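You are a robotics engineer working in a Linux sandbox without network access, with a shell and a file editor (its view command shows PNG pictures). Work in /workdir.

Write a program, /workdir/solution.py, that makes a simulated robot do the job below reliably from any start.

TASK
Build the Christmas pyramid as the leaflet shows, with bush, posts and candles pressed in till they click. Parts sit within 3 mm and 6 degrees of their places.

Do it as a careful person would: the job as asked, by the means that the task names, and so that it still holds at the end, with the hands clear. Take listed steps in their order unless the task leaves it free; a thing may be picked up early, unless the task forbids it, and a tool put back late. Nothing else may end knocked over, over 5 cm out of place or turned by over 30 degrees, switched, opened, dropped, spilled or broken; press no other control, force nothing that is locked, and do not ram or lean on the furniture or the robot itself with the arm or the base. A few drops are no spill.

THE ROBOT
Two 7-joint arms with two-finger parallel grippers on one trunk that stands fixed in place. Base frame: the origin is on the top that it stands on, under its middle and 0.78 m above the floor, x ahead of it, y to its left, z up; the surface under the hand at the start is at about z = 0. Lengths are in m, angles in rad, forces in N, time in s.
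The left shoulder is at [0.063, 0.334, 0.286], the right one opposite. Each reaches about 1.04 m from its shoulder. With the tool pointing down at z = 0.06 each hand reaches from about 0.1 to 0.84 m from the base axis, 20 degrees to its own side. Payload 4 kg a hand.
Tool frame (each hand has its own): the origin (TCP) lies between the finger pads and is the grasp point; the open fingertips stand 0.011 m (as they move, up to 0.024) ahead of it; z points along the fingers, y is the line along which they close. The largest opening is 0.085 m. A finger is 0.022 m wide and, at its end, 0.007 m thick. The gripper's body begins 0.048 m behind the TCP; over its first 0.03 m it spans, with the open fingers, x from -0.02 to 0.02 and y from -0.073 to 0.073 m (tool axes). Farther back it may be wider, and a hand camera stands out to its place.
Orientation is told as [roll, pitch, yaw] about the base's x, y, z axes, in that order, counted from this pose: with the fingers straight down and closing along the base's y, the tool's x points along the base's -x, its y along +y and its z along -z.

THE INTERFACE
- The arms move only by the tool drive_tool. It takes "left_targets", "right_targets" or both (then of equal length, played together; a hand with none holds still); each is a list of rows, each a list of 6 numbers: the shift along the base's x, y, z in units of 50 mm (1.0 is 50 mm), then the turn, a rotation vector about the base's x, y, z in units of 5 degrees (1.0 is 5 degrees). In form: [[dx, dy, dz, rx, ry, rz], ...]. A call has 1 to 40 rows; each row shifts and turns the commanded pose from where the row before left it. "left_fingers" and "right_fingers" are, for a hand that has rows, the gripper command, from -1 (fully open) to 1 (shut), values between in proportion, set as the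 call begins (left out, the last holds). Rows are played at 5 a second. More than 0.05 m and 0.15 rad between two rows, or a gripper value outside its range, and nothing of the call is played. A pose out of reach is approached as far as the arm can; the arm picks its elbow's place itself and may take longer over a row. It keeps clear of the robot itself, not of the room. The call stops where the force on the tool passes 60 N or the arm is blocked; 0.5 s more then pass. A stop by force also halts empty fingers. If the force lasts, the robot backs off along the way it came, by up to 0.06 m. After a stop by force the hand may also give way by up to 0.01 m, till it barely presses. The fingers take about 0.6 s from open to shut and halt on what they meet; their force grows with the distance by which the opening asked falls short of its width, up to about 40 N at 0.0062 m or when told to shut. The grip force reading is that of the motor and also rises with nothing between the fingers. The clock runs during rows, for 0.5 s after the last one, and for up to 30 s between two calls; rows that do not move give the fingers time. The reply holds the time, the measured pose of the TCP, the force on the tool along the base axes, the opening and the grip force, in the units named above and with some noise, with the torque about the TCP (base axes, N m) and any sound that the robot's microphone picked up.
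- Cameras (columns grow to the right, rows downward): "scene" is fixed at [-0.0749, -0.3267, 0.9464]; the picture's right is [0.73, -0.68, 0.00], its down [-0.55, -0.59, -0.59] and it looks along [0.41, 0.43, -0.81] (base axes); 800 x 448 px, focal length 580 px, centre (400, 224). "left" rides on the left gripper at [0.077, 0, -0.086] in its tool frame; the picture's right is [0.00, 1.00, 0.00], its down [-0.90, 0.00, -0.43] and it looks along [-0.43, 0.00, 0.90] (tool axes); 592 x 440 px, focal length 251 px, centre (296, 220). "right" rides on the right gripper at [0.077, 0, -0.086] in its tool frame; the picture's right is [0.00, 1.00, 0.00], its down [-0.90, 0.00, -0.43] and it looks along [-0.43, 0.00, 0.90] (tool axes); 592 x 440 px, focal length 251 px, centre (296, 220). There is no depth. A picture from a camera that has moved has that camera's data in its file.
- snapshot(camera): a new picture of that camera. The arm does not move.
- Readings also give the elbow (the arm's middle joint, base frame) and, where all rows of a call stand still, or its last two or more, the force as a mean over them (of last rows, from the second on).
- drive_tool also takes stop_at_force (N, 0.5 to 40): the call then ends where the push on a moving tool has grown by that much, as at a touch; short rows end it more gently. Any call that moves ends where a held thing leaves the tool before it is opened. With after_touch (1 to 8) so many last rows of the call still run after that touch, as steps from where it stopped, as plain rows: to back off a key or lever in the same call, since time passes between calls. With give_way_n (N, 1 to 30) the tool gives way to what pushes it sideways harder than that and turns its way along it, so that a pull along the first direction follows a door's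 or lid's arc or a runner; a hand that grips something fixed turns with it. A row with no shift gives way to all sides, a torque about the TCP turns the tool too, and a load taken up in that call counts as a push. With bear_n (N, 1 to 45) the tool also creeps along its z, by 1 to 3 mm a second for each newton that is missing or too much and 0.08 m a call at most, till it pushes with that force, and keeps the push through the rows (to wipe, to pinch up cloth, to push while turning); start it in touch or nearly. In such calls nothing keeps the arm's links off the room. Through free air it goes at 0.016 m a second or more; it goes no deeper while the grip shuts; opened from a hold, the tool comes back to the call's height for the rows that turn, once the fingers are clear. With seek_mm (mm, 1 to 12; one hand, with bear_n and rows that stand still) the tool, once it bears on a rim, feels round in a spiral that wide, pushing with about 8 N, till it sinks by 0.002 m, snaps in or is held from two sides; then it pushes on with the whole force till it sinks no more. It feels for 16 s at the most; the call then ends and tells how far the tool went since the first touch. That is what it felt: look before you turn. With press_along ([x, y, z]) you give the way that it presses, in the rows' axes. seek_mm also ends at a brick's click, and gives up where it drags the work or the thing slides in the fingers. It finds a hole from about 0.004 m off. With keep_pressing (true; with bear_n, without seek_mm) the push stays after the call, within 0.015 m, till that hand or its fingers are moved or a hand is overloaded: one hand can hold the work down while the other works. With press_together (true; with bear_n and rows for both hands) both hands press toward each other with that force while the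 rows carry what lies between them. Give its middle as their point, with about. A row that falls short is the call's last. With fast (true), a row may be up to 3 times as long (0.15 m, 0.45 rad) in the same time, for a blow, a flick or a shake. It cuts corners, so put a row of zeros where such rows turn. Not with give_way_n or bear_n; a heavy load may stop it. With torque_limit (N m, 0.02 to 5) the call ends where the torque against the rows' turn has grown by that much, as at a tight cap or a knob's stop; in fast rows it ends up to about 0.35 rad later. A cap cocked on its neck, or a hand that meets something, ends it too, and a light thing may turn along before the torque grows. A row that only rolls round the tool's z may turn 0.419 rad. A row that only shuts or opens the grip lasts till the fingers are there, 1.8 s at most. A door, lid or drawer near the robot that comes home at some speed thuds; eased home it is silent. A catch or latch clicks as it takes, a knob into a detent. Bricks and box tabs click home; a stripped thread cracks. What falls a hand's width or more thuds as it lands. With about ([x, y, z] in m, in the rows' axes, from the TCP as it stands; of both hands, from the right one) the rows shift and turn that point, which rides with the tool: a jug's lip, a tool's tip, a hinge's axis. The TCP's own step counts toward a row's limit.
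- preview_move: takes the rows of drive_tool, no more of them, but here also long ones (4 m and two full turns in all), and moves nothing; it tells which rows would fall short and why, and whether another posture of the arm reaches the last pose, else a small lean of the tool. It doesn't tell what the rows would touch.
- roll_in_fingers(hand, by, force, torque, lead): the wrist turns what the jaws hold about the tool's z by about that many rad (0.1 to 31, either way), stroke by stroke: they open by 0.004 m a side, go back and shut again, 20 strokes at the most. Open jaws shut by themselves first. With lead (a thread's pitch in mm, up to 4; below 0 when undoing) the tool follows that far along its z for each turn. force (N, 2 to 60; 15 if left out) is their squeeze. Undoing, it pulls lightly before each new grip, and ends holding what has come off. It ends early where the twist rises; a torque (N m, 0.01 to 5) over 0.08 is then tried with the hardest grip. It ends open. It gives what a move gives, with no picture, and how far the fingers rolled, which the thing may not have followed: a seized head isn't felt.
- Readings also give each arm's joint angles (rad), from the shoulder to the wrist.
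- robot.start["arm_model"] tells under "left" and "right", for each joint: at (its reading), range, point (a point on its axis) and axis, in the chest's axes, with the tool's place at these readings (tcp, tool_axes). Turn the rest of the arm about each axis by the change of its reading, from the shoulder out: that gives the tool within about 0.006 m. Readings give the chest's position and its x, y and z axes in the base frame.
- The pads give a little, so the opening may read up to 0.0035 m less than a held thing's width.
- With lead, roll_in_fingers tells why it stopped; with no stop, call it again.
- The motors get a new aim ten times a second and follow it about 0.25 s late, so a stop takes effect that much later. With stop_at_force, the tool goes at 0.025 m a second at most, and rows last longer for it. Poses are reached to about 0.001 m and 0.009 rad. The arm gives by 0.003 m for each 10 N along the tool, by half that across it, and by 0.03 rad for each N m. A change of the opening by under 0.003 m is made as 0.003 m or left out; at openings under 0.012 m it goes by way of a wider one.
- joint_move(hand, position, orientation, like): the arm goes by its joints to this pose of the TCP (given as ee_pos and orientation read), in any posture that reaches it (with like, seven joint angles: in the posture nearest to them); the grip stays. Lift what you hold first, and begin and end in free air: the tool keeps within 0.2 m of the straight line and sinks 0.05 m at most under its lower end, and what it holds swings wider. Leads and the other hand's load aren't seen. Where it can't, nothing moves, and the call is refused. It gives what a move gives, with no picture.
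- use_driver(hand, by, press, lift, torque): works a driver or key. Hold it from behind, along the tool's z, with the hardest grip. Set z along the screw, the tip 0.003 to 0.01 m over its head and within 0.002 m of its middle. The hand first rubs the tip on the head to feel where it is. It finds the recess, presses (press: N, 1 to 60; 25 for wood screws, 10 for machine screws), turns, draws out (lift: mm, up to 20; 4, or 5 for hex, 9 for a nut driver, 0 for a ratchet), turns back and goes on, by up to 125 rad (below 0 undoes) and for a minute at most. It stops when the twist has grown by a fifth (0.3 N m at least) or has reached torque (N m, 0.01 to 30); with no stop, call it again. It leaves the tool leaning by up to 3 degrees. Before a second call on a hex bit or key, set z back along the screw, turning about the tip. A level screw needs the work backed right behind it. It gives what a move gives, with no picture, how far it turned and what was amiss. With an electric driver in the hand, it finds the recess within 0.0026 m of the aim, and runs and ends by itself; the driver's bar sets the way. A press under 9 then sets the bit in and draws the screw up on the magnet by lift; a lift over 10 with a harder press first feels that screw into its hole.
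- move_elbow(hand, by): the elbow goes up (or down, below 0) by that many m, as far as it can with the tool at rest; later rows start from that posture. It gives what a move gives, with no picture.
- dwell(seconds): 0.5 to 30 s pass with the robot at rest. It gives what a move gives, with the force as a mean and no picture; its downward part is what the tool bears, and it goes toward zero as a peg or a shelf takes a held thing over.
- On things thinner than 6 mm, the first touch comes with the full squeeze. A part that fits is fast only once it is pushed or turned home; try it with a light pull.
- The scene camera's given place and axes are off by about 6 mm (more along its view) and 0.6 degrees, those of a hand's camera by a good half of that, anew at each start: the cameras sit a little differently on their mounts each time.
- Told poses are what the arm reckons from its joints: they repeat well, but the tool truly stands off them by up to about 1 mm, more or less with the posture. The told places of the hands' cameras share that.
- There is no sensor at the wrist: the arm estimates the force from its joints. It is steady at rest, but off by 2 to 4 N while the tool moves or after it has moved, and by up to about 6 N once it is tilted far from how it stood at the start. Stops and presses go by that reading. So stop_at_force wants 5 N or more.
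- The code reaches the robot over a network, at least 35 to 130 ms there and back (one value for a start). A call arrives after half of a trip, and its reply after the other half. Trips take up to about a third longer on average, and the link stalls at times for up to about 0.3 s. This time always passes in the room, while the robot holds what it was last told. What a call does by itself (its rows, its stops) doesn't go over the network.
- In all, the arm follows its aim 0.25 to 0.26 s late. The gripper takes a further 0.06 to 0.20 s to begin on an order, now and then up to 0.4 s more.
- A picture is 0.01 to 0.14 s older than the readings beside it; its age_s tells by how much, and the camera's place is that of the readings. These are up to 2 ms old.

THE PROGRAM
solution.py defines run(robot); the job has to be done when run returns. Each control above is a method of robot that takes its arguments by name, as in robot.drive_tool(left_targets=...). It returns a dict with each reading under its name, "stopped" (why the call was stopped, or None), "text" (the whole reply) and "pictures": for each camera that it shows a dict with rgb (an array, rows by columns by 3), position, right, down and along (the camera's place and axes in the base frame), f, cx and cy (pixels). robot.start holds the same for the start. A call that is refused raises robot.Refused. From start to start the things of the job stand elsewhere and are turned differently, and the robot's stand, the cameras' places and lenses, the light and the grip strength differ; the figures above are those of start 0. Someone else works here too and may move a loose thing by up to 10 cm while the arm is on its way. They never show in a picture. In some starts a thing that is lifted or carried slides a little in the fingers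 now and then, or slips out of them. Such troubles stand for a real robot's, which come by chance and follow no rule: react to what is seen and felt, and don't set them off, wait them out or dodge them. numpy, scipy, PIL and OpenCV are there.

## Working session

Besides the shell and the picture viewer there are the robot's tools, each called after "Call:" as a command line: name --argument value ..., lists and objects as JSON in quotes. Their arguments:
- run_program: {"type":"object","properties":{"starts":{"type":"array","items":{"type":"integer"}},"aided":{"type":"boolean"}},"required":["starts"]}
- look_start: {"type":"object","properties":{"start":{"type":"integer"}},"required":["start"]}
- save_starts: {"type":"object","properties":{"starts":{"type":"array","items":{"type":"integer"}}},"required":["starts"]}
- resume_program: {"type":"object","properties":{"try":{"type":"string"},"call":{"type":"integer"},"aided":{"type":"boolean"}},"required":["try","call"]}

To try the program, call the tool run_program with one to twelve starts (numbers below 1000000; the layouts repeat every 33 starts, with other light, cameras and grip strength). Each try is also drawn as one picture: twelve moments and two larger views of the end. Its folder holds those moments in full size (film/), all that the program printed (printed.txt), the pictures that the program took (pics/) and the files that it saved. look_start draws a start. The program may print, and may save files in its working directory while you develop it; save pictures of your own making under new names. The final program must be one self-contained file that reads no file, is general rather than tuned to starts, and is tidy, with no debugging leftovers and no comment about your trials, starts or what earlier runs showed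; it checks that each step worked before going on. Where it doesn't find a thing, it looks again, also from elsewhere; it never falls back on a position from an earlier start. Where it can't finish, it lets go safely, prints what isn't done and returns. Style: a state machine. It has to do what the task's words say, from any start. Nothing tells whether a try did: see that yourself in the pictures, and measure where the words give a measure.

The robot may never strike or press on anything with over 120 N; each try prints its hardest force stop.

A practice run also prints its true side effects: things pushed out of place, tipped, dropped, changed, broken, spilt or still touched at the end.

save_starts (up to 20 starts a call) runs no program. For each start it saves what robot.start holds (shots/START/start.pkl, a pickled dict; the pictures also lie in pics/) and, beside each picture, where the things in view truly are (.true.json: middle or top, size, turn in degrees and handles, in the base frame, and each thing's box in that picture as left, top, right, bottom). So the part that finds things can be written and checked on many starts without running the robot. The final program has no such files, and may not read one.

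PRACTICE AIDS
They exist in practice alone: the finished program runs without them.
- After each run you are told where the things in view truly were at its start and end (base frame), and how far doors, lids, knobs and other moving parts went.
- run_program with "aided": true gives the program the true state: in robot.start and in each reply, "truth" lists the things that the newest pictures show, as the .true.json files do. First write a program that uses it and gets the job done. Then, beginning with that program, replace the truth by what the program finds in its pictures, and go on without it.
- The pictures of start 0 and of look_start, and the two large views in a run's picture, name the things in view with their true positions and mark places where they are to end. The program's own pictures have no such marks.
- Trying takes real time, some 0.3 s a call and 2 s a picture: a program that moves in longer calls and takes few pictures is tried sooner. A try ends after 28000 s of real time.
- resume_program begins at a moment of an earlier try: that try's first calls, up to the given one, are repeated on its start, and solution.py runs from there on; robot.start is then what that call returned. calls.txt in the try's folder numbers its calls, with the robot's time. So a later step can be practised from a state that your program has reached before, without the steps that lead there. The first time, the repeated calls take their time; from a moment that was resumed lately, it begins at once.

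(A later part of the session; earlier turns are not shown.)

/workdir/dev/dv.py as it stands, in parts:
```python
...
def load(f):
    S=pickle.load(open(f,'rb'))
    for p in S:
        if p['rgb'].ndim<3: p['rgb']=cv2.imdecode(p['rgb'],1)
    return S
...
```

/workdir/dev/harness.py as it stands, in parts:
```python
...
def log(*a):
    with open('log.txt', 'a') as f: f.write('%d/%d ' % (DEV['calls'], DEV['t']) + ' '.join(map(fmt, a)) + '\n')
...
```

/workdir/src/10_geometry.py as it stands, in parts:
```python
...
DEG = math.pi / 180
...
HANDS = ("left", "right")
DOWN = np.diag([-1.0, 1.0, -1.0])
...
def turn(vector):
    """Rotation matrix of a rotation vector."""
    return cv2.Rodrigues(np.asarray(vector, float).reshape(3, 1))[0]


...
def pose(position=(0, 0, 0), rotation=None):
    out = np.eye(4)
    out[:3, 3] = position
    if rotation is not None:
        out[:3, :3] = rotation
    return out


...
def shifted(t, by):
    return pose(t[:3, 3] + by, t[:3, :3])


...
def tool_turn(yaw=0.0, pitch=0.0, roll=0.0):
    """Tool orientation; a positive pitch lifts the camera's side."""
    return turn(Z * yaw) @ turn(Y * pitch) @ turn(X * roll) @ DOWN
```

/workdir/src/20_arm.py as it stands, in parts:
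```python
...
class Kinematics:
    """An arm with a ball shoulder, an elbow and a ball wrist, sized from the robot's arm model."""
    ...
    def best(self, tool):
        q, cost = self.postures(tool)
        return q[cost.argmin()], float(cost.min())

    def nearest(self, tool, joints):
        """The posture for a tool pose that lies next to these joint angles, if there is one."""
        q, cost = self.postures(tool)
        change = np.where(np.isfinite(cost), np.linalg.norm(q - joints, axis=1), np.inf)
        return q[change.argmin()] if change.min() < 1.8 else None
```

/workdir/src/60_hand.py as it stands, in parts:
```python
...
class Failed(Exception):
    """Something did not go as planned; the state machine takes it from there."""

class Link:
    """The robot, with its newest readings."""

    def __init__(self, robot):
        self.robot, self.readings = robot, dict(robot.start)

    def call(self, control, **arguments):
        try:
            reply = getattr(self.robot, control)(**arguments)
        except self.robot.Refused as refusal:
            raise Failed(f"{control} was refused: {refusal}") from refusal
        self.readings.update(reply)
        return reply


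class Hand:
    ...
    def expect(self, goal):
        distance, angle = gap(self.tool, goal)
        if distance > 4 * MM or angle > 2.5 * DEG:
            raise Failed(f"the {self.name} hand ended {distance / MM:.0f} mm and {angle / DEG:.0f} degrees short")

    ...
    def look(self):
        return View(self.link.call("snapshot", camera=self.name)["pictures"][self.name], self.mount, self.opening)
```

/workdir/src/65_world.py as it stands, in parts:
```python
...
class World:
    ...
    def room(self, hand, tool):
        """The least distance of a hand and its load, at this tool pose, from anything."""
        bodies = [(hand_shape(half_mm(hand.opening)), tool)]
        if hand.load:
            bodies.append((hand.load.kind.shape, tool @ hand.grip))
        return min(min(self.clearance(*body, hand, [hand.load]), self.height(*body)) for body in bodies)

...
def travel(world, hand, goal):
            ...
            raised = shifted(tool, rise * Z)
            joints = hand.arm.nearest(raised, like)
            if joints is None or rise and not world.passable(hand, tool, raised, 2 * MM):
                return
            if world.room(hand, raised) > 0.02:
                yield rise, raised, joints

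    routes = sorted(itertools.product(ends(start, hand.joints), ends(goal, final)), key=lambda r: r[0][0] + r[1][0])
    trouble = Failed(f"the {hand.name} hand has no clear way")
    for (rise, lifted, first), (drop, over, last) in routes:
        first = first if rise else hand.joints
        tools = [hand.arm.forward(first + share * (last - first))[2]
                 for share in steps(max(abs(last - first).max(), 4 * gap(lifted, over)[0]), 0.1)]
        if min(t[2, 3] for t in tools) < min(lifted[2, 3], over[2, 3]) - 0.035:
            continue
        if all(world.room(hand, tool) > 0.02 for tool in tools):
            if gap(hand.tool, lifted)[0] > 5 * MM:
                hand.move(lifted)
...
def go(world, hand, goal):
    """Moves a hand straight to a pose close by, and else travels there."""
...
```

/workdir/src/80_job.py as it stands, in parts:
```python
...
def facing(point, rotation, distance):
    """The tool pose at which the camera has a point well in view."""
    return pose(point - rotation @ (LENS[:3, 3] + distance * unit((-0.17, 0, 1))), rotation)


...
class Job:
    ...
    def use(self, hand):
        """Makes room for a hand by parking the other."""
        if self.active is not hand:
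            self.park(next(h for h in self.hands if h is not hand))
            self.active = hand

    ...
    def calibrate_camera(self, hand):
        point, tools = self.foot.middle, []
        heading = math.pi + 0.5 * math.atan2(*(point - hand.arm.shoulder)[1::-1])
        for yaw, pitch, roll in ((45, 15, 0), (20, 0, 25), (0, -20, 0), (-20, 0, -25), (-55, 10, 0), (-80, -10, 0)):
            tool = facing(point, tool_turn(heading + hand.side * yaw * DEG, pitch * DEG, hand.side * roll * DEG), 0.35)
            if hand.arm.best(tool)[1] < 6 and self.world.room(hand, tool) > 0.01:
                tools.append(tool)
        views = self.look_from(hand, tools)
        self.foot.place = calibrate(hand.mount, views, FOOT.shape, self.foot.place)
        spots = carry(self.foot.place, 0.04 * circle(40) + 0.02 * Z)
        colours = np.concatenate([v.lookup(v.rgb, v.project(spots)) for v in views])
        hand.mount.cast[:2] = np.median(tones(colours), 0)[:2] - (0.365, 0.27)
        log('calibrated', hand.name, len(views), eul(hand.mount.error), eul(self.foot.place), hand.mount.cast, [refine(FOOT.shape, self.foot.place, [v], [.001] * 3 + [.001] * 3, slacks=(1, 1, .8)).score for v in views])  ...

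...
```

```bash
        """Fits the foot and what turns on it, up to the part that takes the present step's part."""
        world, parent = self.world, self.step.parent
        hand = self.plan.hand
        chain = [FOOT] if parent is FOOT and self.step.kind is not BEAM else [FOOT, SPINDLE]
        chain += [parent] if parent not in chain else []
        for kind in chain:
            thing = world.all(kind)[0]
            others = world.bodies(thing, hand.load)
            if hand.load:
                others = others + [(hand.load.kind.shape, hand.grip, True)]
            if kind is FOOT:
                fit = refine(kind.shape, thing.place, views, [2 * MM] * 2 + [1 * MM] + [0.1 * DEG] * 2 + [1.5 * DEG], others)
            elif kind is SPINDLE:
                pivot = 0.012 * Z
                starts = [nudge(thing.place, np.r_[0, 0, 0, w * DEG], carry(thing.place, pivot)) for w in [0 * X, *1.2 * circle(6), *2.4 * circle(10)]]
                fit = max((refine(kind.shape, s, views, [0.4 * MM] * 2 + [0.7 * MM] + [1.5 * DEG] * 2 + [0.01 * DEG], others, pivot=pivot) for s in starts), key=lambda f: f.score)
            else:
                period = 2 * math.pi / kind.folds
                starts = [thing.place @ pose(rotation=turn(Z * a)) for a in (steps(period, 10 * DEG) - 0.5) * period]
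                fit = max((refine(kind.shape, s, views, [1.5 * MM] * 2 + [1 * MM] + [2 * DEG] * 2 + [8 * DEG], others) for s in starts), key=lambda f: f.score)
            log('parent', kind.name, fit.score, fit.count, eul(fit.place), 'moved', eul(inverse(thing.place) @ fit.place))  #dev
            if fit.score > 0.3:
                world.shift(thing, fit.place)
        for v in views: show('parent', v, [world.all(k)[0].body for k in chain], others, carry(self.goal(), self.step.depth * Z))  #dev

    def goal(self):
        """The seat's pose, turned as the plan has the part go in."""
        step, plan = self.step, self.plan
        place = self.world.all(step.parent)[0].place @ step.seats[plan.seat]
        if not step.kind.folds:
            return pose(place[:3, 3], swing(plan.put.place[:3, 2], place[:3, 2]) @ plan.put.place[:3, :3])
        return min(likenesses(step.kind, place), key=lambda p: gap(p, plan.put.place)[1])

    def steer(self, place):
        """Brings the held part's lower end to a pose more finely than the arm's own steps."""
        hand = self.plan.hand
        hand.move(place @ inverse(hand.grip), 0.06)
        tilt = np.zeros(3)
        for _ in range(6):
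            miss = level(place[:3, 3] - hand.held[:3, 3])
            log('  miss', miss * 1000)  #dev
            if np.linalg.norm(miss) < 0.25 * MM:
                break
            lever = hand.held[2, 3] - hand.tool[2, 3]
            spin = np.cross(Z, miss) / lever
            if np.linalg.norm(miss) > 0.7 * MM or np.linalg.norm(tilt + spin) > 1.6 * DEG:
                hand.step(miss)
            else:
                hand.step(np.zeros(3), spin)
                tilt += spin

    # ------------------------------------------------------------ states

    def on_survey(self):
        for hand in self.hands:
            self.use(hand)
            views = self.look_from(hand, [pose((x, y * hand.side, 0.3), tool_turn(math.pi, pitch * DEG))
                                          for x, y, pitch in SURVEY_SPOTS])
            self.survey += views
            if not self.foot:
                fit = search(FOOT, views, (0.2, 0.55, -0.3, 0.35), lambda point: 0.008)[0]
                self.foot = Thing(FOOT, min(likenesses(FOOT, fit.place), key=lambda p: abs(yaw_of(p))))
            self.calibrate_camera(hand)
        return State.FIND

    def on_find(self):
        world = self.world
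        world.things = [self.foot]
        world.furnish(find_mat(self.survey, self.foot.place), self.foot.place)
        box = (0.03, 0.62, self.foot.place[1, 3] - 0.5, self.foot.place[1, 3] + 0.55)
        for kind in (TURNTABLE, HUB, BEAM, POST, SPINDLE, CANDLE, SPRUCE, VANE, BUSH, VANE_HOLDER):
            fits = search(stood(kind) if kind in STANDS else kind, self.survey, box, world.floor, world.bodies(), kind.count)
            log('found', kind.name, [f.score for f in fits[:kind.count + 1]], [eul(f.place) for f in fits[:kind.count]] if kind is not VANE_HOLDER else '')  #dev
            for fit in fits[:kind.count]:
                if fit.score > FOUND:
                    world.things.append(Thing(kind, fit.place))
                    if kind in STANDS:
                        world.stands.append((Shape([STANDS[kind]]), fit.place))
        self.survey = []
        return State.CHOOSE

    def on_choose(self):
        world = self.world
        self.step = next((s for s in STEPS if sum(bool(t.parent) for t in world.all(s.kind)) < s.kind.count), None)
        if not self.step:
            return State.FINISH
        step = self.step
        parent, taken = world.all(step.parent)[0], [t.seat for t in world.all(step.kind) if t.parent]
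        goals = [(n, parent.place @ s) for n, s in enumerate(step.seats) if n not in taken]
        hands = sorted(((0.0 if h is self.active else 0.7, h) for h in self.hands), key=lambda pair: pair[0])
        self.plan = None
        for thing in world.all(step.kind):
            if not thing.parent:
                limit = self.plan.cost if self.plan else 12.0
                self.plan = plan_move(world, hands, thing, goals, step.depth + 0.01, self.banned, limit) or self.plan
        if not self.plan:
            raise Failed(f"no way to take a {step.kind.name} to its place")
        p = self.plan; log('PLAN', step.kind.name, p.hand.name, 'seat', p.seat, 'cost', p.cost, p.take.cost, p.put.cost, 'grasp', tooleul(p.grasp.tool), 'take', tooleul(p.take.tool), p.take.opening * 1000, 'put', tooleul(p.put.tool), p.put.opening * 1000)  #dev
        return State.APPROACH

    def on_approach(self):
        world, plan = self.world, self.plan
        hand, thing = plan.hand, plan.thing
        self.use(hand)
        hand.set_opening(plan.take.opening)
        hover = backed(plan.take.tool)
        point = carry(plan.take.place, plan.grasp.point)
        self.views = self.look_from(hand, viewpoints(world, hand, hover, point, [thing], 1) + [hover])
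        fit = locate(thing.kind, plan.take.place, self.views, world.floor, world.bodies(thing))
        log('close', fit.score, fit.count, eul(fit.place), 'moved', eul(inverse(plan.take.place) @ fit.place))  #dev
        for v in self.views: show('close', v, [(thing.kind.shape, fit.place)], world.bodies(thing))  #dev
        if fit.score < 0.35:
            near = search(thing.kind, self.views, (point[0] - 0.14, point[0] + 0.14, point[1] - 0.14, point[1] + 0.14), world.floor, world.bodies(thing))
            if not near or near[0].score < FOUND:
                raise Failed(f"the {thing.kind.name} is not where it was")
            thing.place = near[0].place
            return State.CHOOSE
        thing.place = fit.place
        if not thing.kind.folds:
            thing.place = pose(fit.place[:3, 3], swing(plan.take.place[:3, 2], fit.place[:3, 2]) @ plan.take.place[:3, :3])
        return State.GRASP

    def on_grasp(self):
        plan = self.plan
        hand, thing, grasp = plan.hand, plan.thing, plan.grasp
        tool = thing.place @ grasp.tool
        hand.move(backed(tool, 0.03))
        hand.move(tool, 0.06)
        off = inverse(tool) @ hand.tool
        hand.set_opening(0)
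        log('grasped', hand.opening * 1000, 'of', grasp.width * 1000, eul(off), hand.reading('wrist_force'))  #dev
        if abs(hand.opening - grasp.width + 1 * MM) > 3.5 * MM:
            raise Failed(f"the fingers missed the {thing.kind.name}")
        hand.load = thing
        hand.grip = inverse(grasp.tool @ pose(off[:3, 3] * (1, 0, 1), turn(rotvec(off) * Y)))
        self.measure_grip([hand.look()])  #dev
        hand.step(lift_of(thing.kind) * Z, speed=0.06)
        return State.ALIGN

    def on_align(self):
        world, plan, step = self.world, self.plan, self.step
        hand = plan.hand

        def above(height):
            return self.goal() @ pose((step.depth + height) * Z)

        hidden = step.kind in (TURNTABLE, BEAM, HUB)
        base = above(0.012) @ inverse(hand.grip)
        views = self.look_from(hand, viewpoints(world, hand, base, above(0)[:3, 3], world.all(step.parent) + world.all(BUSH) + world.all(SPINDLE) * hidden, 1 + hidden))
        self.measure_grip(views)
        self.measure_parent(views)
        go(world, hand, above(0.012) @ inverse(hand.grip))
        if not hidden:
            hand.move(above(0.005) @ inverse(hand.grip))
            views.append(hand.look())
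            self.measure_grip(views)
            self.measure_parent(views)
        return State.INSERT

    def probe(self, place):
        """Lowers the held part gently to a pose; tells how far it stayed above."""
        hand = self.plan.hand
        axis = place[:3, 2]
        way = (hand.held[:3, 3] - place[:3, 3]) @ axis
        reply = hand.step(-way * axis, speed=0.02)
        short = (hand.held[:3, 3] - place[:3, 3]) @ axis
        log('  probe', way * 1000, 'short', short * 1000, 'off', level(hand.held[:3, 3] - place[:3, 3]) * 1000, hand.reading('wrist_force'), reply.get('heard'))  #dev
        return short

    def seek(self, force, width):
        hand = self.plan.hand
        reply = hand.drive([np.zeros(6)] * 3, bear_n=force, seek_mm=width, press_along=(-self.goal()[:3, 2]).tolist())
        log('  seek', (hand.held[:3, 3] - self.goal()[:3, 3]) * 1000, reply['stopped'], reply.get('heard'), reply.get(f'the {hand.name} tool went since the first touch'))  #dev
        return reply

    def on_insert(self):
        plan, step = self.plan, self.step
        hand, goal = plan.hand, self.goal()

        def at(height):
            return goal @ pose(height * Z)

        if step.kind is BEAM:
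            spindle = self.world.all(SPINDLE)[0].place
            tip, shoulder = carry(spindle, 0.176 * Z), carry(spindle, 0.1525 * Z)
            self.steer(pose(tip + 0.004 * Z, goal[:3, :3]))
            self.probe(pose(tip - 0.008 * Z, goal[:3, :3]))
            self.steer(pose(shoulder + 0.003 * Z, goal[:3, :3]))
            self.probe(pose(shoulder - 0.003 * Z, goal[:3, :3]))
            self.steer(at(0.017))
            mouth = 0.015
        else:
            self.steer(at(step.depth + 0.003))
            mouth = step.depth
        if self.probe(at(mouth - 0.004)) > 1.8 * MM:
            self.seek(10, 3)
        if step.kind is TURNTABLE:
            self.probe(at(0.130))
            self.steer(at(0.129))
            if self.probe(at(0.122)) > 1.8 * MM:
                self.seek(10, 3)
            hand.step(at(0.004)[:3, 3] - hand.held[:3, 3], speed=0.03, stop_at_force=10)
            log('  slid', (hand.held[:3, 3] - goal[:3, 3]) * 1000, hand.link.readings['stopped'])  #dev
        self.probe(at(-0.0015))
        if step.clicks:
            for force in (20, 32, 45):
                reply = hand.drive([np.zeros(6)] * 6, bear_n=force, press_along=(-goal[:3, 2]).tolist())
                log('  press', force, (hand.held[:3, 3] - goal[:3, 3]) * 1000, reply['stopped'], reply.get('heard'), hand.reading('wrist_force'))  #dev
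                if 'snap' in str(reply.get('heard')):
                    break
        return State.RELEASE

    def on_release(self):
        world, plan, step = self.world, self.plan, self.step
        hand, thing = plan.hand, plan.thing
        hand.load = None
        reply = hand.set_opening(plan.put.opening)
        hand.move(backed(hand.tool), 0.06)
        thing.place, thing.parent, thing.seat = self.goal(), world.all(step.parent)[0], plan.seat
        views = [hand.look()]
        fit = refine(thing.kind.shape, thing.place, views, [1.5 * MM] * 3 + [2 * DEG] * 3, world.bodies(thing))
        log('placed', fit.score, fit.count, eul(inverse(thing.place) @ fit.place), reply.get('heard'), truth_of(self, thing))  #dev
        show('placed', views[0], [(thing.kind.shape, fit.place)], world.bodies(thing))  #dev
        return State.CHOOSE

    def on_finish(self):
        self.park(self.active)
        return State.END


def run(robot):
    Job(robot).run()
E
sed -i 's/^import functools/import enum\nimport functools/' src/10_geometry.py
python3 - <<'E'
p='/workdir/src/50_vision.py'; s=open(p).read()
s=s.replace('''        for other, where in others:
''','''        for other, where, *in_hand in others:
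            where = self.tool @ where if in_hand else where
'''); open(p,'w').write(s)
E
cat > dev/harness.py <<'E'


# ======== development harness
import os, pickle, time, traceback
np.set_printoptions(precision=2, suppress=True, linewidth=250)
DEV = dict(calls=0, t=0, pics=0, t0=time.time())
def fmt(a):
    if isinstance(a, (float, np.floating)): return '%.2f' % a
    if isinstance(a, np.ndarray): return '[' + ' '.join(('%.2f' if abs(a).max() < 3 else '%.1f') % x for x in a.ravel()) + ']'
    if isinstance(a, (list, tuple)): return '(' + ' '.join(map(fmt, a)) + ')'
    return str(a)
def log(*a):
    with open('log.txt', 'a') as f: f.write('%d/%d ' % (DEV['calls'], DEV['t']) + ' '.join(map(fmt, a)) + '\n')
def eul(T): return np.r_[T[:3, 3] * 1000, Rotation.from_matrix(T[:3, :3]).as_euler('xyz') / DEG]
def tooleul(T): return np.r_[T[:3, 3] * 1000, Rotation.from_matrix(T[:3, :3] @ DOWN).as_euler('xyz') / DEG].round().astype(int).tolist()
def show(tag, v, items, others=(), c=None, size=360):
    sh, T = items[-1]; half = max(0.035, min(sh.radius * 1.15, 0.09)) if c is None else 0.045
    c = carry(T, sh.middle) if c is None else c
    uv = v.project(c); s = size / (2 * half * v.focal / max(0.03, carry(inverse(v.camera), c)[2])); org = uv - size / 2 / s
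    im = cv2.warpAffine(v.rgb, np.array([[s, 0, -s * org[0]], [0, s, -s * org[1]]]), (size, size), flags=cv2.INTER_CUBIC)
    for sh, T in items:
        for q in (v.project(carry(T, v.contour(sh, T, [o for o in others if o[0] is not sh or o[1] is not T])[0])) - org) * s:
            if 0 < q.min() and q.max() < size: cv2.circle(im, tuple((q * 8).round().astype(int)), 6, (0, 255, 255), -1, cv2.LINE_AA, 3)
    DEV['pics'] += 1; name = '%04d_%03d_%s' % (DEV['calls'], DEV['pics'] % 1000, tag)
    cv2.putText(im, name, (3, 12), 0, 0.45, (255, 255, 0), 1)
    os.makedirs('o', exist_ok=True); cv2.imwrite('o/' + name + '.jpg', im[..., ::-1])
def truth_of(job, thing):
    T = [t for t in job.link.readings.get('truth') or [] if thing.kind.name in t['name']]
    if not T: return ''
    t = min(T, key=lambda t: np.linalg.norm(thing.middle - t['centre']))
    return ('truth', (t['centre'] - thing.middle) * 1000, t['yaw'], t['tilt'])
def named():
    d = {k: v for k, v in globals().items() if isinstance(v, Kind)}
    d.update({k + '.shape': v.shape for k, v in list(d.items())})
    d.update({'step%d' % i: s for i, s in enumerate(STEPS)})
    d.update({k: v for k, v in globals().items() if isinstance(v, type) and v.__module__ == Kind.__module__})
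    d.update({'State.' + s.name: s for s in State})
    return d
def checkpoint(job, state):
    if state.name not in ('CHOOSE', 'INSERT', 'ALIGN', 'FIND') or DEV.get('last') == DEV['calls']: return
    DEV['last'] = DEV['calls']
    ids = {id(v): k for k, v in named().items()}; ids[id(job.link)] = 'link'
    class P(pickle.Pickler):
        def persistent_id(s, o): return ids.get(id(o))
        def reducer_override(s, o):
            if id(type(o)) in ids and not isinstance(o, (type, enum.Enum)): return object.__new__, (type(o),), o.__dict__
            return NotImplemented
    os.makedirs('ck', exist_ok=True); views, job.views = job.views, []
    with open('ck/%d.pkl' % DEV['calls'], 'wb') as f: P(f).dump((job, state))
    job.views = views
    log('--', state.name, 'cpu %.0f real %.0f' % (time.process_time(), time.time() - DEV['t0']))
def restore(path, link):
    d = named(); d['link'] = link
    class U(pickle.Unpickler):
        def persistent_load(s, k): return d[k]
    return U(open(path, 'rb')).load()
_call = Link.call
def call(self, control, **a):
    try: r = _call(self, control, **a)
    except Failed as e: log('REFUSED', e); raise
    DEV['calls'] += 1; DEV['t'] = self.readings['t']
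    if r.get('stopped') or r.get('heard'): log('  !', control, r.get('stopped'), r.get('heard'))
    return r
Link.call = call
def run(robot):
    try:
        if RESUME:
            link = Link(robot); job, state = restore('/workdir/runs/%s/ck/%d.pkl' % RESUME, link); DEV['calls'] = RESUME[1]
            if 'experiment' in globals(): return experiment(job, state)
            job.run(state)
        else: Job(robot).run()
    except Exception:
        log(traceback.format_exc()); print(traceback.format_exc()[-300:])
    print('cpu %.0f real %.0f' % (time.process_time(), time.time() - DEV['t0']))
E
cat > build.sh <<'E'
#!/bin/bash
# build.sh            final program
# build.sh dev [try call [extra.py]]
cd /workdir
if [ "$1" = dev ]; then
  cat src/*.py dev/harness.py $4 > solution.py
  if [ -n "$2" ]; then echo "RESUME=('$2',$3)" >> solution.py; else echo "RESUME=None" >> solution.py; fi
else cat src/*.py | grep -v '#dev$' > solution.py; fi
python3 -c "import ast;ast.parse(open('solution.py').read())" && wc -l solution.py
E
chmod +x build.sh; ./build.sh dev; python3 -c "exec(open('/workdir/solution.py').read())"; head -5 runs/010_start0/calls.txt | cut -c1-200
```

```text
1632 solution.py
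1 11.6 s joint_move
2 18.5 s joint_move
3 18.6 s snapshot
4 20.2 s drive_tool
5 20.2 s snapshot
```

Call:
run_program --starts '[2]' --aided true

```text
start 2: the program ran to its end; ended at 33 s after 15 calls; force stops 0; side effects: none; picture: runs/011_start2/film.png
truly, at the start (base frame, m): pyramid foot middle [0.36, -0.08, 0.025], turned -90.0 degrees; steel spindle middle [0.47, -0.33, 0.097], turned -90.0 degrees; white turntable middle [0.253, -0.44, 0.023], turned 178.0 degrees; turned spruce middle [0.402, -0.232, 0.038], turned -90.0 degrees; turned spruce middle [0.402, -0.284, 0.038], turned -90.0 degrees; turned spruce middle [0.402, -0.336, 0.038], turned -90.0 degrees; cross beam middle [0.151, -0.085, 0.014], turned 138.0 degrees; red hub middle [0.401, 0.08, 0.027], turned -98.0 degrees; wooden vane middle [0.233, 0.336, 0.016], turned 148.0 degrees; wooden vane middle [0.253, 0.216, 0.022], turned -90.0 degrees; wooden vane middle [0.253, 0.15, 0.022], turned -90.0 degrees; wooden vane middle [0.332, 0.373, 0.013], turned 159.0 degrees; wooden vane middle [0.413, 0.216, 0.022], turned -90.0 degrees; wooden vane middle [0.413, 0.15, 0.022], turned -90.0 degrees; brass bush middle [0.337, 0.092, 0.021], turned 163.0 degrees; turned post middle [0.47, -0.21, 0.083], turned -90.0 degrees
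truly, at the end (base frame, m): pyramid foot middle [0.36, -0.08, 0.025], turned -90.0 degrees; steel spindle middle [0.47, -0.33, 0.097], turned -90.0 degrees; white turntable middle [0.253, -0.44, 0.023], turned 178.0 degrees; turned spruce middle [0.402, -0.232, 0.038], turned -90.0 degrees; turned spruce middle [0.402, -0.284, 0.038], turned -90.0 degrees; turned spruce middle [0.402, -0.336, 0.038], turned -90.0 degrees; cross beam middle [0.151, -0.085, 0.014], turned 138.0 degrees; red hub middle [0.401, 0.08, 0.027], turned -98.0 degrees; wooden vane middle [0.233, 0.336, 0.016], turned 148.0 degrees; wooden vane middle [0.253, 0.216, 0.022], turned -90.0 degrees; wooden vane middle [0.253, 0.15, 0.022], turned -90.0 degrees; wooden vane middle [0.332, 0.373, 0.013], turned 159.0 degrees; wooden vane middle [0.413, 0.216, 0.022], turned -90.0 degrees; wooden vane middle [0.413, 0.15, 0.022], turned -90.0 degrees; brass bush middle [0.337, 0.092, 0.021], turned 163.0 degrees; turned post middle [0.47, -0.21, 0.083], turned -90.0 degrees
y", line 1294, in look_from
    go(self.world, hand, tool)
    ~~^^^^^^^^^^^^^^^^^^^^^^^^
  File "solution.py", line 1079, in go
    travel(world, hand, goal)
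    ~~~~~~^^^^^^^^^^^^^^^^^^^
  File "solution.py", line 1035, in travel
    raise trouble
<run_path>.Failed: the left hand has no clear way

cpu 4 real 32
```

```bash
cd /workdir; ls runs src dev; tail -12 runs/011_start2/log.txt; cat runs/011_start2/calls.txt; wc -l src/*
```

```text
dev:
ba.py
base0.py
dims.py
dv.py
harness.py
k.py
rec.py
t.py
tsearch.py

runs:
003_start0
004_start0
005_start0
006_start11
006_start18
006_start2
006_start25
006_start29
006_start5
007_start0
008_start0
009_start0
009_start1
010_start0
010_start2
011_start2

src:
10_geometry.py
20_arm.py
30_shapes.py
40_parts.py
45_gripper.py
50_vision.py
55_calibrate.py
58_search.py
60_hand.py
65_world.py
70_plan.py
80_job.py
  File "solution.py", line 1305, in calibrate_camera
    views = self.look_from(hand, tools)
  File "solution.py", line 1294, in look_from
    go(self.world, hand, tool)
    ~~^^^^^^^^^^^^^^^^^^^^^^^^
  File "solution.py", line 1079, in go
    travel(world, hand, goal)
    ~~~~~~^^^^^^^^^^^^^^^^^^^
  File "solution.py", line 1035, in travel
    raise trouble
<run_path>.Failed: the left hand has no clear way

1 6.6 s joint_move
2 11.8 s joint_move
3 11.9 s snapshot
4 14.3 s drive_tool
5 14.3 s snapshot
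6 17.3 s joint_move
7 17.4 s snapshot
8 20.6 s joint_move
9 20.6 s snapshot
10 22.8 s drive_tool
11 22.9 s snapshot
12 27.6 s joint_move
13 27.7 s snapshot
14 33.2 s joint_move
15 33.2 s snapshot
   89 src/10_geometry.py
   86 src/20_arm.py
  152 src/30_shapes.py
   61 src/40_parts.py
   55 src/45_gripper.py
  194 src/50_vision.py
   27 src/55_calibrate.py
  141 src/58_search.py
   91 src/60_hand.py
  183 src/65_world.py
  157 src/70_plan.py
  321 src/80_job.py
 1557 total
```

```bash
cd /workdir; cat > dev/fake.py <<'E'
import pickle
class Fake:
    """kinematic stand-in for the robot, for planner tests"""
    class Refused(Exception): pass
    def __init__(s,n=2):
        s.start=pickle.load(open(f'/workdir/shots/{n}/start.pkl','rb')); s.r=dict(s.start); s.t=0
        s.k={h:Kinematics(s.start['arm_model'][h],np.array(s.start['chest position'])) for h in HANDS}
    def put(s,h,T,q):
        s.r[h+'_ee_pos']=T[:3,3]; s.r[h+'_orientation']=Rotation.from_matrix(T[:3,:3]@DOWN).as_euler('xyz'); s.r[h+'_joint angles']=q; s.r['t']=s.t; s.r['stopped']=None
        return s.r
    def joint_move(s,hand,position,orientation,like):
        s.t+=.7+abs(np.array(like)-s.r[hand+'_joint angles']).max()/.35
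        return s.put(hand,pose(position,Rotation.from_euler('xyz',orientation).as_matrix()@DOWN),np.array(like))
    def drive_tool(s,**a):
        h='left' if 'left_targets' in a else 'right'; d=np.sum(a[h+'_targets'],0); s.t+=.5+.2*len(a[h+'_targets'])
        T=pose(s.r[h+'_ee_pos']+d[:3]*.05,turn(d[3:]*5*DEG)@Rotation.from_euler('xyz',s.r[h+'_orientation']).as_matrix()@DOWN)
        if h+'_fingers' in a: s.r[h+'_grip_width']=.085*(1-a[h+'_fingers'])/2
        q=s.k[h].nearest(T,np.array(s.r[h+'_joint angles']))
        return s.put(h,T,q if q is not None else s.r[h+'_joint angles'])
E
cat > /tmp/a.py <<'E'
exec(open('/workdir/dev/dv.py').read()); exec(open('/workdir/dev/fake.py').read())
j=Job(Fake(2)); w=j.world; hand=j.hands[0]; j.use(hand)
for fy in (-.08,.12):
  for hand in j.hands:
    point=np.array([.36,fy,.025]); heading = math.pi + 0.5 * math.atan2(*(point - hand.arm.shoulder)[1::-1]); j.use(hand)
    for yaw, pitch, roll in ((45, 15, 0), (20, 0, 25), (0, -20, 0), (-20, 0, -25), (-55, 10, 0), (-80, -10, 0)):
        tool = facing(point, tool_turn(heading + hand.side * yaw * DEG, pitch * DEG, hand.side * roll * DEG), 0.35)
        q,c=hand.arm.best(tool); print(hand.name,tool[:3,3],q,round(c,2),round(w.room(hand,tool),3),[hand.arm.nearest(shifted(tool,r*Z),q) is not None for r in (.03,.06,.1,.15)],end=' ')
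        try: go(w,hand,tool); print(round(j.link.robot.t))
        except Failed as e: print(e)
E
python3 /tmp/a.py
```

```text
left [ 0.28  -0.106  0.271] [ 1.269  0.451  0.     1.427  0.274  1.278 -1.666] 0.01 0.04 [True, True, True, True] 19
left [0.355 0.031 0.26 ] [ 0.499  0.196 -0.     1.901 -0.508  0.939 -0.095] 0.03 0.04 [True, True, True, True] 24
left [ 0.424 -0.112  0.275] [ 0.687  1.132 -1.254  0.3    0.93   2.194 -0.617] inf 0.04 [False, False, False, False] the left hand has no clear way
left [ 0.268 -0.142  0.26 ] [ 1.374  0.684 -0.     1.116  0.367  1.581 -0.596] 0.03 0.013 [True, True, True, False] 29
left [ 0.351 -0.018  0.277] [ 0.805  0.274  0.     1.651 -0.116  1.078  0.673] 0.0 0.04 [True, True, True, True] 35
left [ 0.352 -0.106  0.283] [ 1.055  0.631 -0.     1.059  0.126  1.572  0.804] 0.01 0.04 [True, True, True, False] 38
right [ 0.283 -0.044  0.271] [ 1.13   0.162  0.     1.84   0.287  1.154 -1.687] 0.01 0.04 [True, True, True, True] 52
right [ 0.342 -0.19   0.26 ] [ 0.034  0.035 -0.     2.093 -0.506  1.057  0.226] 0.03 0.04 [True, True, True, True] 58
right [ 0.427 -0.056  0.275] [ 0.587  0.641 -0.     1.115 -0.082  1.726 -0.238] 0.27 0.039 [True, True, False, False] 61
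right [ 0.276 -0.008  0.26 ] [ 1.269  0.387 -0.     1.628  0.37   1.387 -0.689] 0.01 0.04 [True, True, True, True] 64
right [ 0.344 -0.141  0.277] [ 0.471  0.033  0.     1.945 -0.149  1.051  0.903] 0.0 0.04 [True, True, True, True] 69
right [ 0.355 -0.053  0.283] [ 0.856  0.331 -0.     1.548  0.138  1.375  0.853] 0.0 0.04 [True, True, True, True] 71
left [0.285 0.081 0.271] [ 1.078  0.097  0.     1.917  0.289  1.14  -1.68 ] 0.01 0.04 [True, True, True, True] 83
left [0.337 0.229 0.26 ] [-0.108  0.014  0.     2.113 -0.494  1.097  0.311] 0.02 0.04 [True, True, True, True] 90
left [0.428 0.098 0.275] [ 0.512  0.584 -0.     1.216 -0.07   1.684 -0.202] 0.16 0.039 [True, True, False, False] 93
left [0.279 0.044 0.26 ] [ 1.228  0.325  0.     1.722  0.372  1.357 -0.701] 0.01 0.04 [True, True, True, True] 96
left [0.341 0.18  0.277] [ 0.357 -0.014  0.     1.993 -0.158  1.06   0.979] 0.0 0.04 [True, True, True, True] 101
left [0.356 0.093 0.283] [ 0.787  0.271 -0.     1.633  0.142  1.346  0.876] 0.0 0.04 [True, True, True, True] 103
right [0.279 0.145 0.271] [ 1.292  0.532 -0.     1.293  0.27   1.33  -1.653] 0.01 0.04 [True, True, True, True] 116
right [0.358 0.009 0.26 ] [ 0.585  0.251 -0.     1.828 -0.497  0.928 -0.168] 0.02 0.04 [True, True, True, True] 121
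right [0.423 0.154 0.275] [0. 0. 0. 0. 0. 0. 0.] inf 0.04 [False, False, False, False] the right hand has no clear way
right [0.266 0.18  0.26 ] [ 1.499  0.788  0.261  0.936  0.206  1.63  -0.462] 0.12 -0.018 [True, True, False, False] the right hand has no clear way
right [0.353 0.058 0.277] [ 0.863  0.344 -0.     1.551 -0.108  1.103  0.63 ] 0.0 0.04 [True, True, True, True] 124
right [0.352 0.146 0.283] [ 1.09   0.728 -0.     0.88   0.125  1.655  0.8  ] 0.1 0.04 [True, True, False, False] 126
```

```bash
cd /workdir; python3 - <<'E'
p='/workdir/src/80_job.py'; s=open(p).read()
s=s.replace('''            go(self.world, hand, tool)
            views.append(hand.look())
''','''            try:
                go(self.world, hand, tool)
            except NoWay as trouble:
                log('skipped view', trouble)  #dev
                continue
            views.append(hand.look())
''')
s=s.replace("((45, 15, 0), (20, 0, 25), (0, -20, 0), (-20, 0, -25), (-55, 10, 0), (-80, -10, 0))","((70, 0, 0), (40, 18, 0), (20, 0, 25), (0, -12, 0), (-20, 0, -22), (-50, 15, 0), (-80, 0, 0))")
s=s.replace("if hand.arm.best(tool)[1] < 6 and self.world.room(hand, tool) > 0.01:","if hand.arm.best(tool)[1] < 2 and self.world.room(hand, tool) > 0.01:")
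open(p,'w').write(s)
p='/workdir/src/60_hand.py'; s=open(p).read()
s=s.replace('''class Link:''','''class NoWay(Failed):
    """A hand cannot get to a pose."""


class Link:''').replace('raise Failed(f"{control} was','raise NoWay(f"{control} was').replace('raise Failed(f"the {self.name} hand ended','raise NoWay(f"the {self.name} hand ended')
open(p,'w').write(s)
p='/workdir/src/65_world.py'; s=open(p).read()
s=s.replace('''    trouble = Failed(f"the {hand.name} hand has no clear way")
''','').replace("    raise trouble\n",'    raise NoWay(f"the {hand.name} hand has no clear way")\n')
open(p,'w').write(s)
E
./build.sh dev
```

```text
1639 solution.py
```

Call:
run_program --starts '[2]' --aided true

```text
start 2: the program ran to its end; ended at 155 s after 75 calls; force stops 0; side effects: none; picture: runs/012_start2/film.png
truly, at the start (base frame, m): pyramid foot middle [0.36, -0.08, 0.025], turned -90.0 degrees; steel spindle middle [0.47, -0.33, 0.097], turned -90.0 degrees; white turntable middle [0.253, -0.44, 0.023], turned 178.0 degrees; turned spruce middle [0.402, -0.232, 0.038], turned -90.0 degrees; turned spruce middle [0.402, -0.284, 0.038], turned -90.0 degrees; turned spruce middle [0.402, -0.336, 0.038], turned -90.0 degrees; cross beam middle [0.151, -0.085, 0.014], turned 138.0 degrees; red hub middle [0.401, 0.08, 0.027], turned -98.0 degrees; wooden vane middle [0.233, 0.336, 0.016], turned 148.0 degrees; wooden vane middle [0.253, 0.216, 0.022], turned -90.0 degrees; wooden vane middle [0.253, 0.15, 0.022], turned -90.0 degrees; wooden vane middle [0.332, 0.373, 0.013], turned 159.0 degrees; wooden vane middle [0.413, 0.216, 0.022], turned -90.0 degrees; wooden vane middle [0.413, 0.15, 0.022], turned -90.0 degrees; brass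 bush middle [0.337, 0.092, 0.021], turned 163.0 degrees; turned post middle [0.47, -0.21, 0.083], turned -90.0 degrees
truly, at the end (base frame, m): pyramid foot middle [0.36, -0.08, 0.025], turned -90.0 degrees; steel spindle middle [0.47, -0.33, 0.097], turned -90.0 degrees; white turntable middle [0.253, -0.44, 0.023], turned 178.0 degrees; turned spruce middle [0.402, -0.232, 0.038], turned -90.0 degrees; turned spruce middle [0.402, -0.284, 0.038], turned -90.0 degrees; turned spruce middle [0.402, -0.336, 0.038], turned -90.0 degrees; cross beam middle [0.151, -0.085, 0.014], turned 138.0 degrees; red hub middle [0.401, 0.08, 0.027], turned -98.0 degrees; wooden vane middle [0.233, 0.336, 0.016], turned 148.0 degrees; wooden vane middle [0.253, 0.216, 0.022], turned -90.0 degrees; wooden vane middle [0.253, 0.15, 0.022], turned -90.0 degrees; wooden vane middle [0.332, 0.373, 0.013], turned 159.0 degrees; wooden vane middle [0.413, 0.216, 0.022], turned -90.0 degrees; wooden vane middle [0.413, 0.15, 0.022], turned -90.0 degrees; brass bush middle [0.36, -0.08, 0.042], turned 136.0 degrees; turned post middle [0.47, -0.21, 0.083], turned -90.0 degrees
^^
  File "solution.py", line 883, in move
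    self.expect(goal)
    ~~~~~~~~~~~^^^^^^
  File "solution.py", line 893, in expect
    raise NoWay(f"the {self.name} hand ended {distance / MM:.0f} mm and {angle / DEG:.0f} degrees short")
<run_path>.NoWay: the right hand ended 19 mm and 0 degrees short

cpu 53 real 245
```

```bash
cd /workdir; ls; ls runs; wc -l src/* dev/*; cat build.sh; cat runs/012_start2/log.txt | tail -60
```

```text
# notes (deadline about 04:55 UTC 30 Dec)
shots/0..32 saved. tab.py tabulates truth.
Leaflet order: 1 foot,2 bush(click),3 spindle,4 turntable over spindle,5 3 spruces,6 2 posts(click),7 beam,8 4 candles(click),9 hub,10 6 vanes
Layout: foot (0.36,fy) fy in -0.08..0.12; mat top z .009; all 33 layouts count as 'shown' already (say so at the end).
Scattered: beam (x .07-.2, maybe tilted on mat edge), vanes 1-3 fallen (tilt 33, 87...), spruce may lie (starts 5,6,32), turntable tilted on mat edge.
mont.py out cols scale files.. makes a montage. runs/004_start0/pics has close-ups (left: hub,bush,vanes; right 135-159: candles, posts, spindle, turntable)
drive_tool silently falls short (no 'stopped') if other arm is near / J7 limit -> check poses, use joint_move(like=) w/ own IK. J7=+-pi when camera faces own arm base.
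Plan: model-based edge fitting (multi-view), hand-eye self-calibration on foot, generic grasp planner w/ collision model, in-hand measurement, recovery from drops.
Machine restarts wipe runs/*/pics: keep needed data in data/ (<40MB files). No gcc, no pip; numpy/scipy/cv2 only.
Source is in src/*.py (concatenated by build.sh into solution.py); experiments in dev/
build.sh
data
dev
mont.py
pics
runs
shots
solution.py
src
start0
tab.py
v
003_start0
004_start0
005_start0
006_start11
006_start18
006_start2
006_start25
006_start29
006_start5
007_start0
008_start0
009_start0
009_start1
010_start0
010_start2
011_start2
012_start2
   89 src/10_geometry.py
   86 src/20_arm.py
  152 src/30_shapes.py
   61 src/40_parts.py
   55 src/45_gripper.py
  194 src/50_vision.py
   27 src/55_calibrate.py
  141 src/58_search.py
   95 src/60_hand.py
  182 src/65_world.py
  157 src/70_plan.py
  325 src/80_job.py
   35 dev/ba.py
   26 dev/base0.py
   52 dev/dims.py
   29 dev/dv.py
   19 dev/fake.py
   74 dev/harness.py
   18 dev/k.py
   47 dev/rec.py
   15 dev/t.py
   24 dev/tsearch.py
 1903 total
#!/bin/bash
# build.sh            final program
# build.sh dev [try call [extra.py]]
cd /workdir
if [ "$1" = dev ]; then
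  cat src/*.py dev/harness.py $4 > solution.py
  if [ -n "$2" ]; then echo "RESUME=('$2',$3)" >> solution.py; else echo "RESUME=None" >> solution.py; fi
else cat src/*.py | grep -v '#dev$' > solution.py; fi
python3 -c "import ast;ast.parse(open('solution.py').read())" && wc -l solution.py
25/48 calibrated left 7 [-4.2 1.3 -1.0 -0.4 -0.0 -0.4] [361.3 -79.8 8.7 0.0 -0.0 0.0] [-0.00 -0.02 0.00] (0.80 0.79 0.80 0.79 0.80 0.79 0.81)
50/92 calibrated right 7 [1.7 1.2 3.1 -0.1 -0.3 -0.2] [360.8 -80.0 8.9 0.1 -0.1 -0.1] [0.02 0.01 0.00] (0.77 0.77 0.76 0.78 0.80 0.81 0.79)
50/92 -- FIND cpu 8 real 109
50/92 found turntable (0.79 0.19) ([253.8 -439.6 8.0 0.0 -0.0 88.3])
50/92 found hub (0.69) ([402.1 80.3 8.6 -0.0 -0.0 51.5])
50/92 found beam (0.79 0.46) ([152.6 -85.0 7.4 -3.8 5.3 137.8])
50/92 found post (0.66 0.66 0.29) ([471.1 -209.9 8.7 0.1 -0.1 -22.7] [470.9 -269.8 8.8 0.0 -0.1 0.5])
50/92 found spindle (0.71 0.30) ([470.8 -329.9 8.9 0.0 -0.1 6.4])
50/92 found candle (0.75 0.74 0.74 0.67 0.26) ([335.7 -309.7 8.4 -0.0 0.0 -3.9] [336.3 -439.6 8.4 0.0 0.0 -3.2] [335.9 -244.5 8.8 -0.0 0.0 -7.1] [336.1 -374.7 8.4 0.0 0.0 -0.3])
50/92 found spruce (0.60 0.60 0.58) ([402.7 -231.8 9.0 -0.0 0.0 -0.0] [402.5 -335.8 8.9 0.0 -0.0 -2.7] [402.6 -283.8 9.0 -0.0 0.0 -0.0])
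50/92 found vane (0.85 0.84 0.81 0.79 0.79 0.76 0.38) ([335.6 421.1 1.8 -55.8 -2.6 -107.6] [206.1 150.4 9.5 0.1 2.8 -0.2] [205.9 215.3 10.2 -1.1 3.6 0.4] [365.6 149.7 9.6 -1.8 3.6 -0.2] [365.5 215.8 10.1 -0.8 3.7 -0.1] [258.6 376.3 -0.3 -1.5 -0.3 -121.4])
50/92 found bush (0.84 0.25) ([338.1 92.3 8.9 0.0 0.0 -4.1])
50/92 found vane holder (0.80 0.78 0.76 0.70 0.61 0.60 0.58) 
50/92 PLAN bush right seat 0 cost 1.80 0.07 1.73 grasp (0 0 35 0 0 0) take (338 92 44 0 0 -34) 35.80 put (361 -80 64 0 0 -60) 35.80
55/129 close 0.81 168.80 [337.6 92.4 9.3 0.0 -0.0 -33.2] moved [-0.44 -0.14 0.43 0.01 -0.03 0.88]
58/133 grasped 19.70 of 19.80 [-0.39 0.13 -0.12 0.13 0.13 0.31] [0.60 -0.70 1.00]
59/133 grip 0.80 54.90 [1.01 0.56 0.52 0.09 -1.82 0.00] tip [-0.10 0.51 0.51]
60/134 -- ALIGN cpu 52 real 193
63/138 grip 0.91 55.84 [0.18 0.14 0.32 -0.07 0.27 -0.00] tip [0.35 0.18 0.32]
63/138 parent foot 0.80 452.31 [361.0 -79.6 8.7 0.1 -0.1 -0.1] moved [0.24 0.38 -0.23 -0.02 0.00 -0.03]
66/141 grip 0.91 55.85 [0.31 -0.33 0.13 0.07 0.36 0.00] tip [0.54 -0.37 0.13]
66/141 parent foot 0.73 902.12 [360.9 -79.9 8.7 0.1 -0.1 -0.0] moved [-0.12 -0.26 -0.03 -0.00 0.03 0.08]
66/141 -- INSERT cpu 53 real 204
67/142   miss [0.36 0.53 -0.00]
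68/143   miss [0.08 0.07 -0.00]
69/144   probe 7.14 short 0.44 off [0.11 0.02 0.00] [0.30 -1.30 0.40] None
70/145   probe 5.94 short 3.14 off [0.16 0.13 0.00] [-0.9 -3.3 6.9] None
71/147   press 20 [0.00 0.62 -0.76] None None [-3.5 -4.2 18.5]
72/149   press 32 [-0.07 1.04 -2.86] None None [-6.0 -5.3 31.5]
73/150   press 45 [0.00 1.04 -2.97] None None [-8.3 -7.1 45.1]
75/155 Traceback (most recent call last):
  File "solution.py", line 1635, in run
    else: Job(robot).run()
          ~~~~~~~~~~~~~~^^
  File "solution.py", line 1281, in run
    state = getattr(self, "on_" + state.name.lower())()
  File "solution.py", line 1550, in on_release
    hand.move(backed(hand.tool), 0.06)
    ~~~~~~~~~^^^^^^^^^^^^^^^^^^^^^^^^^
  File "solution.py", line 883, in move
    self.expect(goal)
    ~~~~~~~~~~~^^^^^^
  File "solution.py", line 893, in expect
    raise NoWay(f"the {self.name} hand ended {distance / MM:.0f} mm and {angle / DEG:.0f} degrees short")
<run_path>.NoWay: the right hand ended 19 mm and 0 degrees short
```

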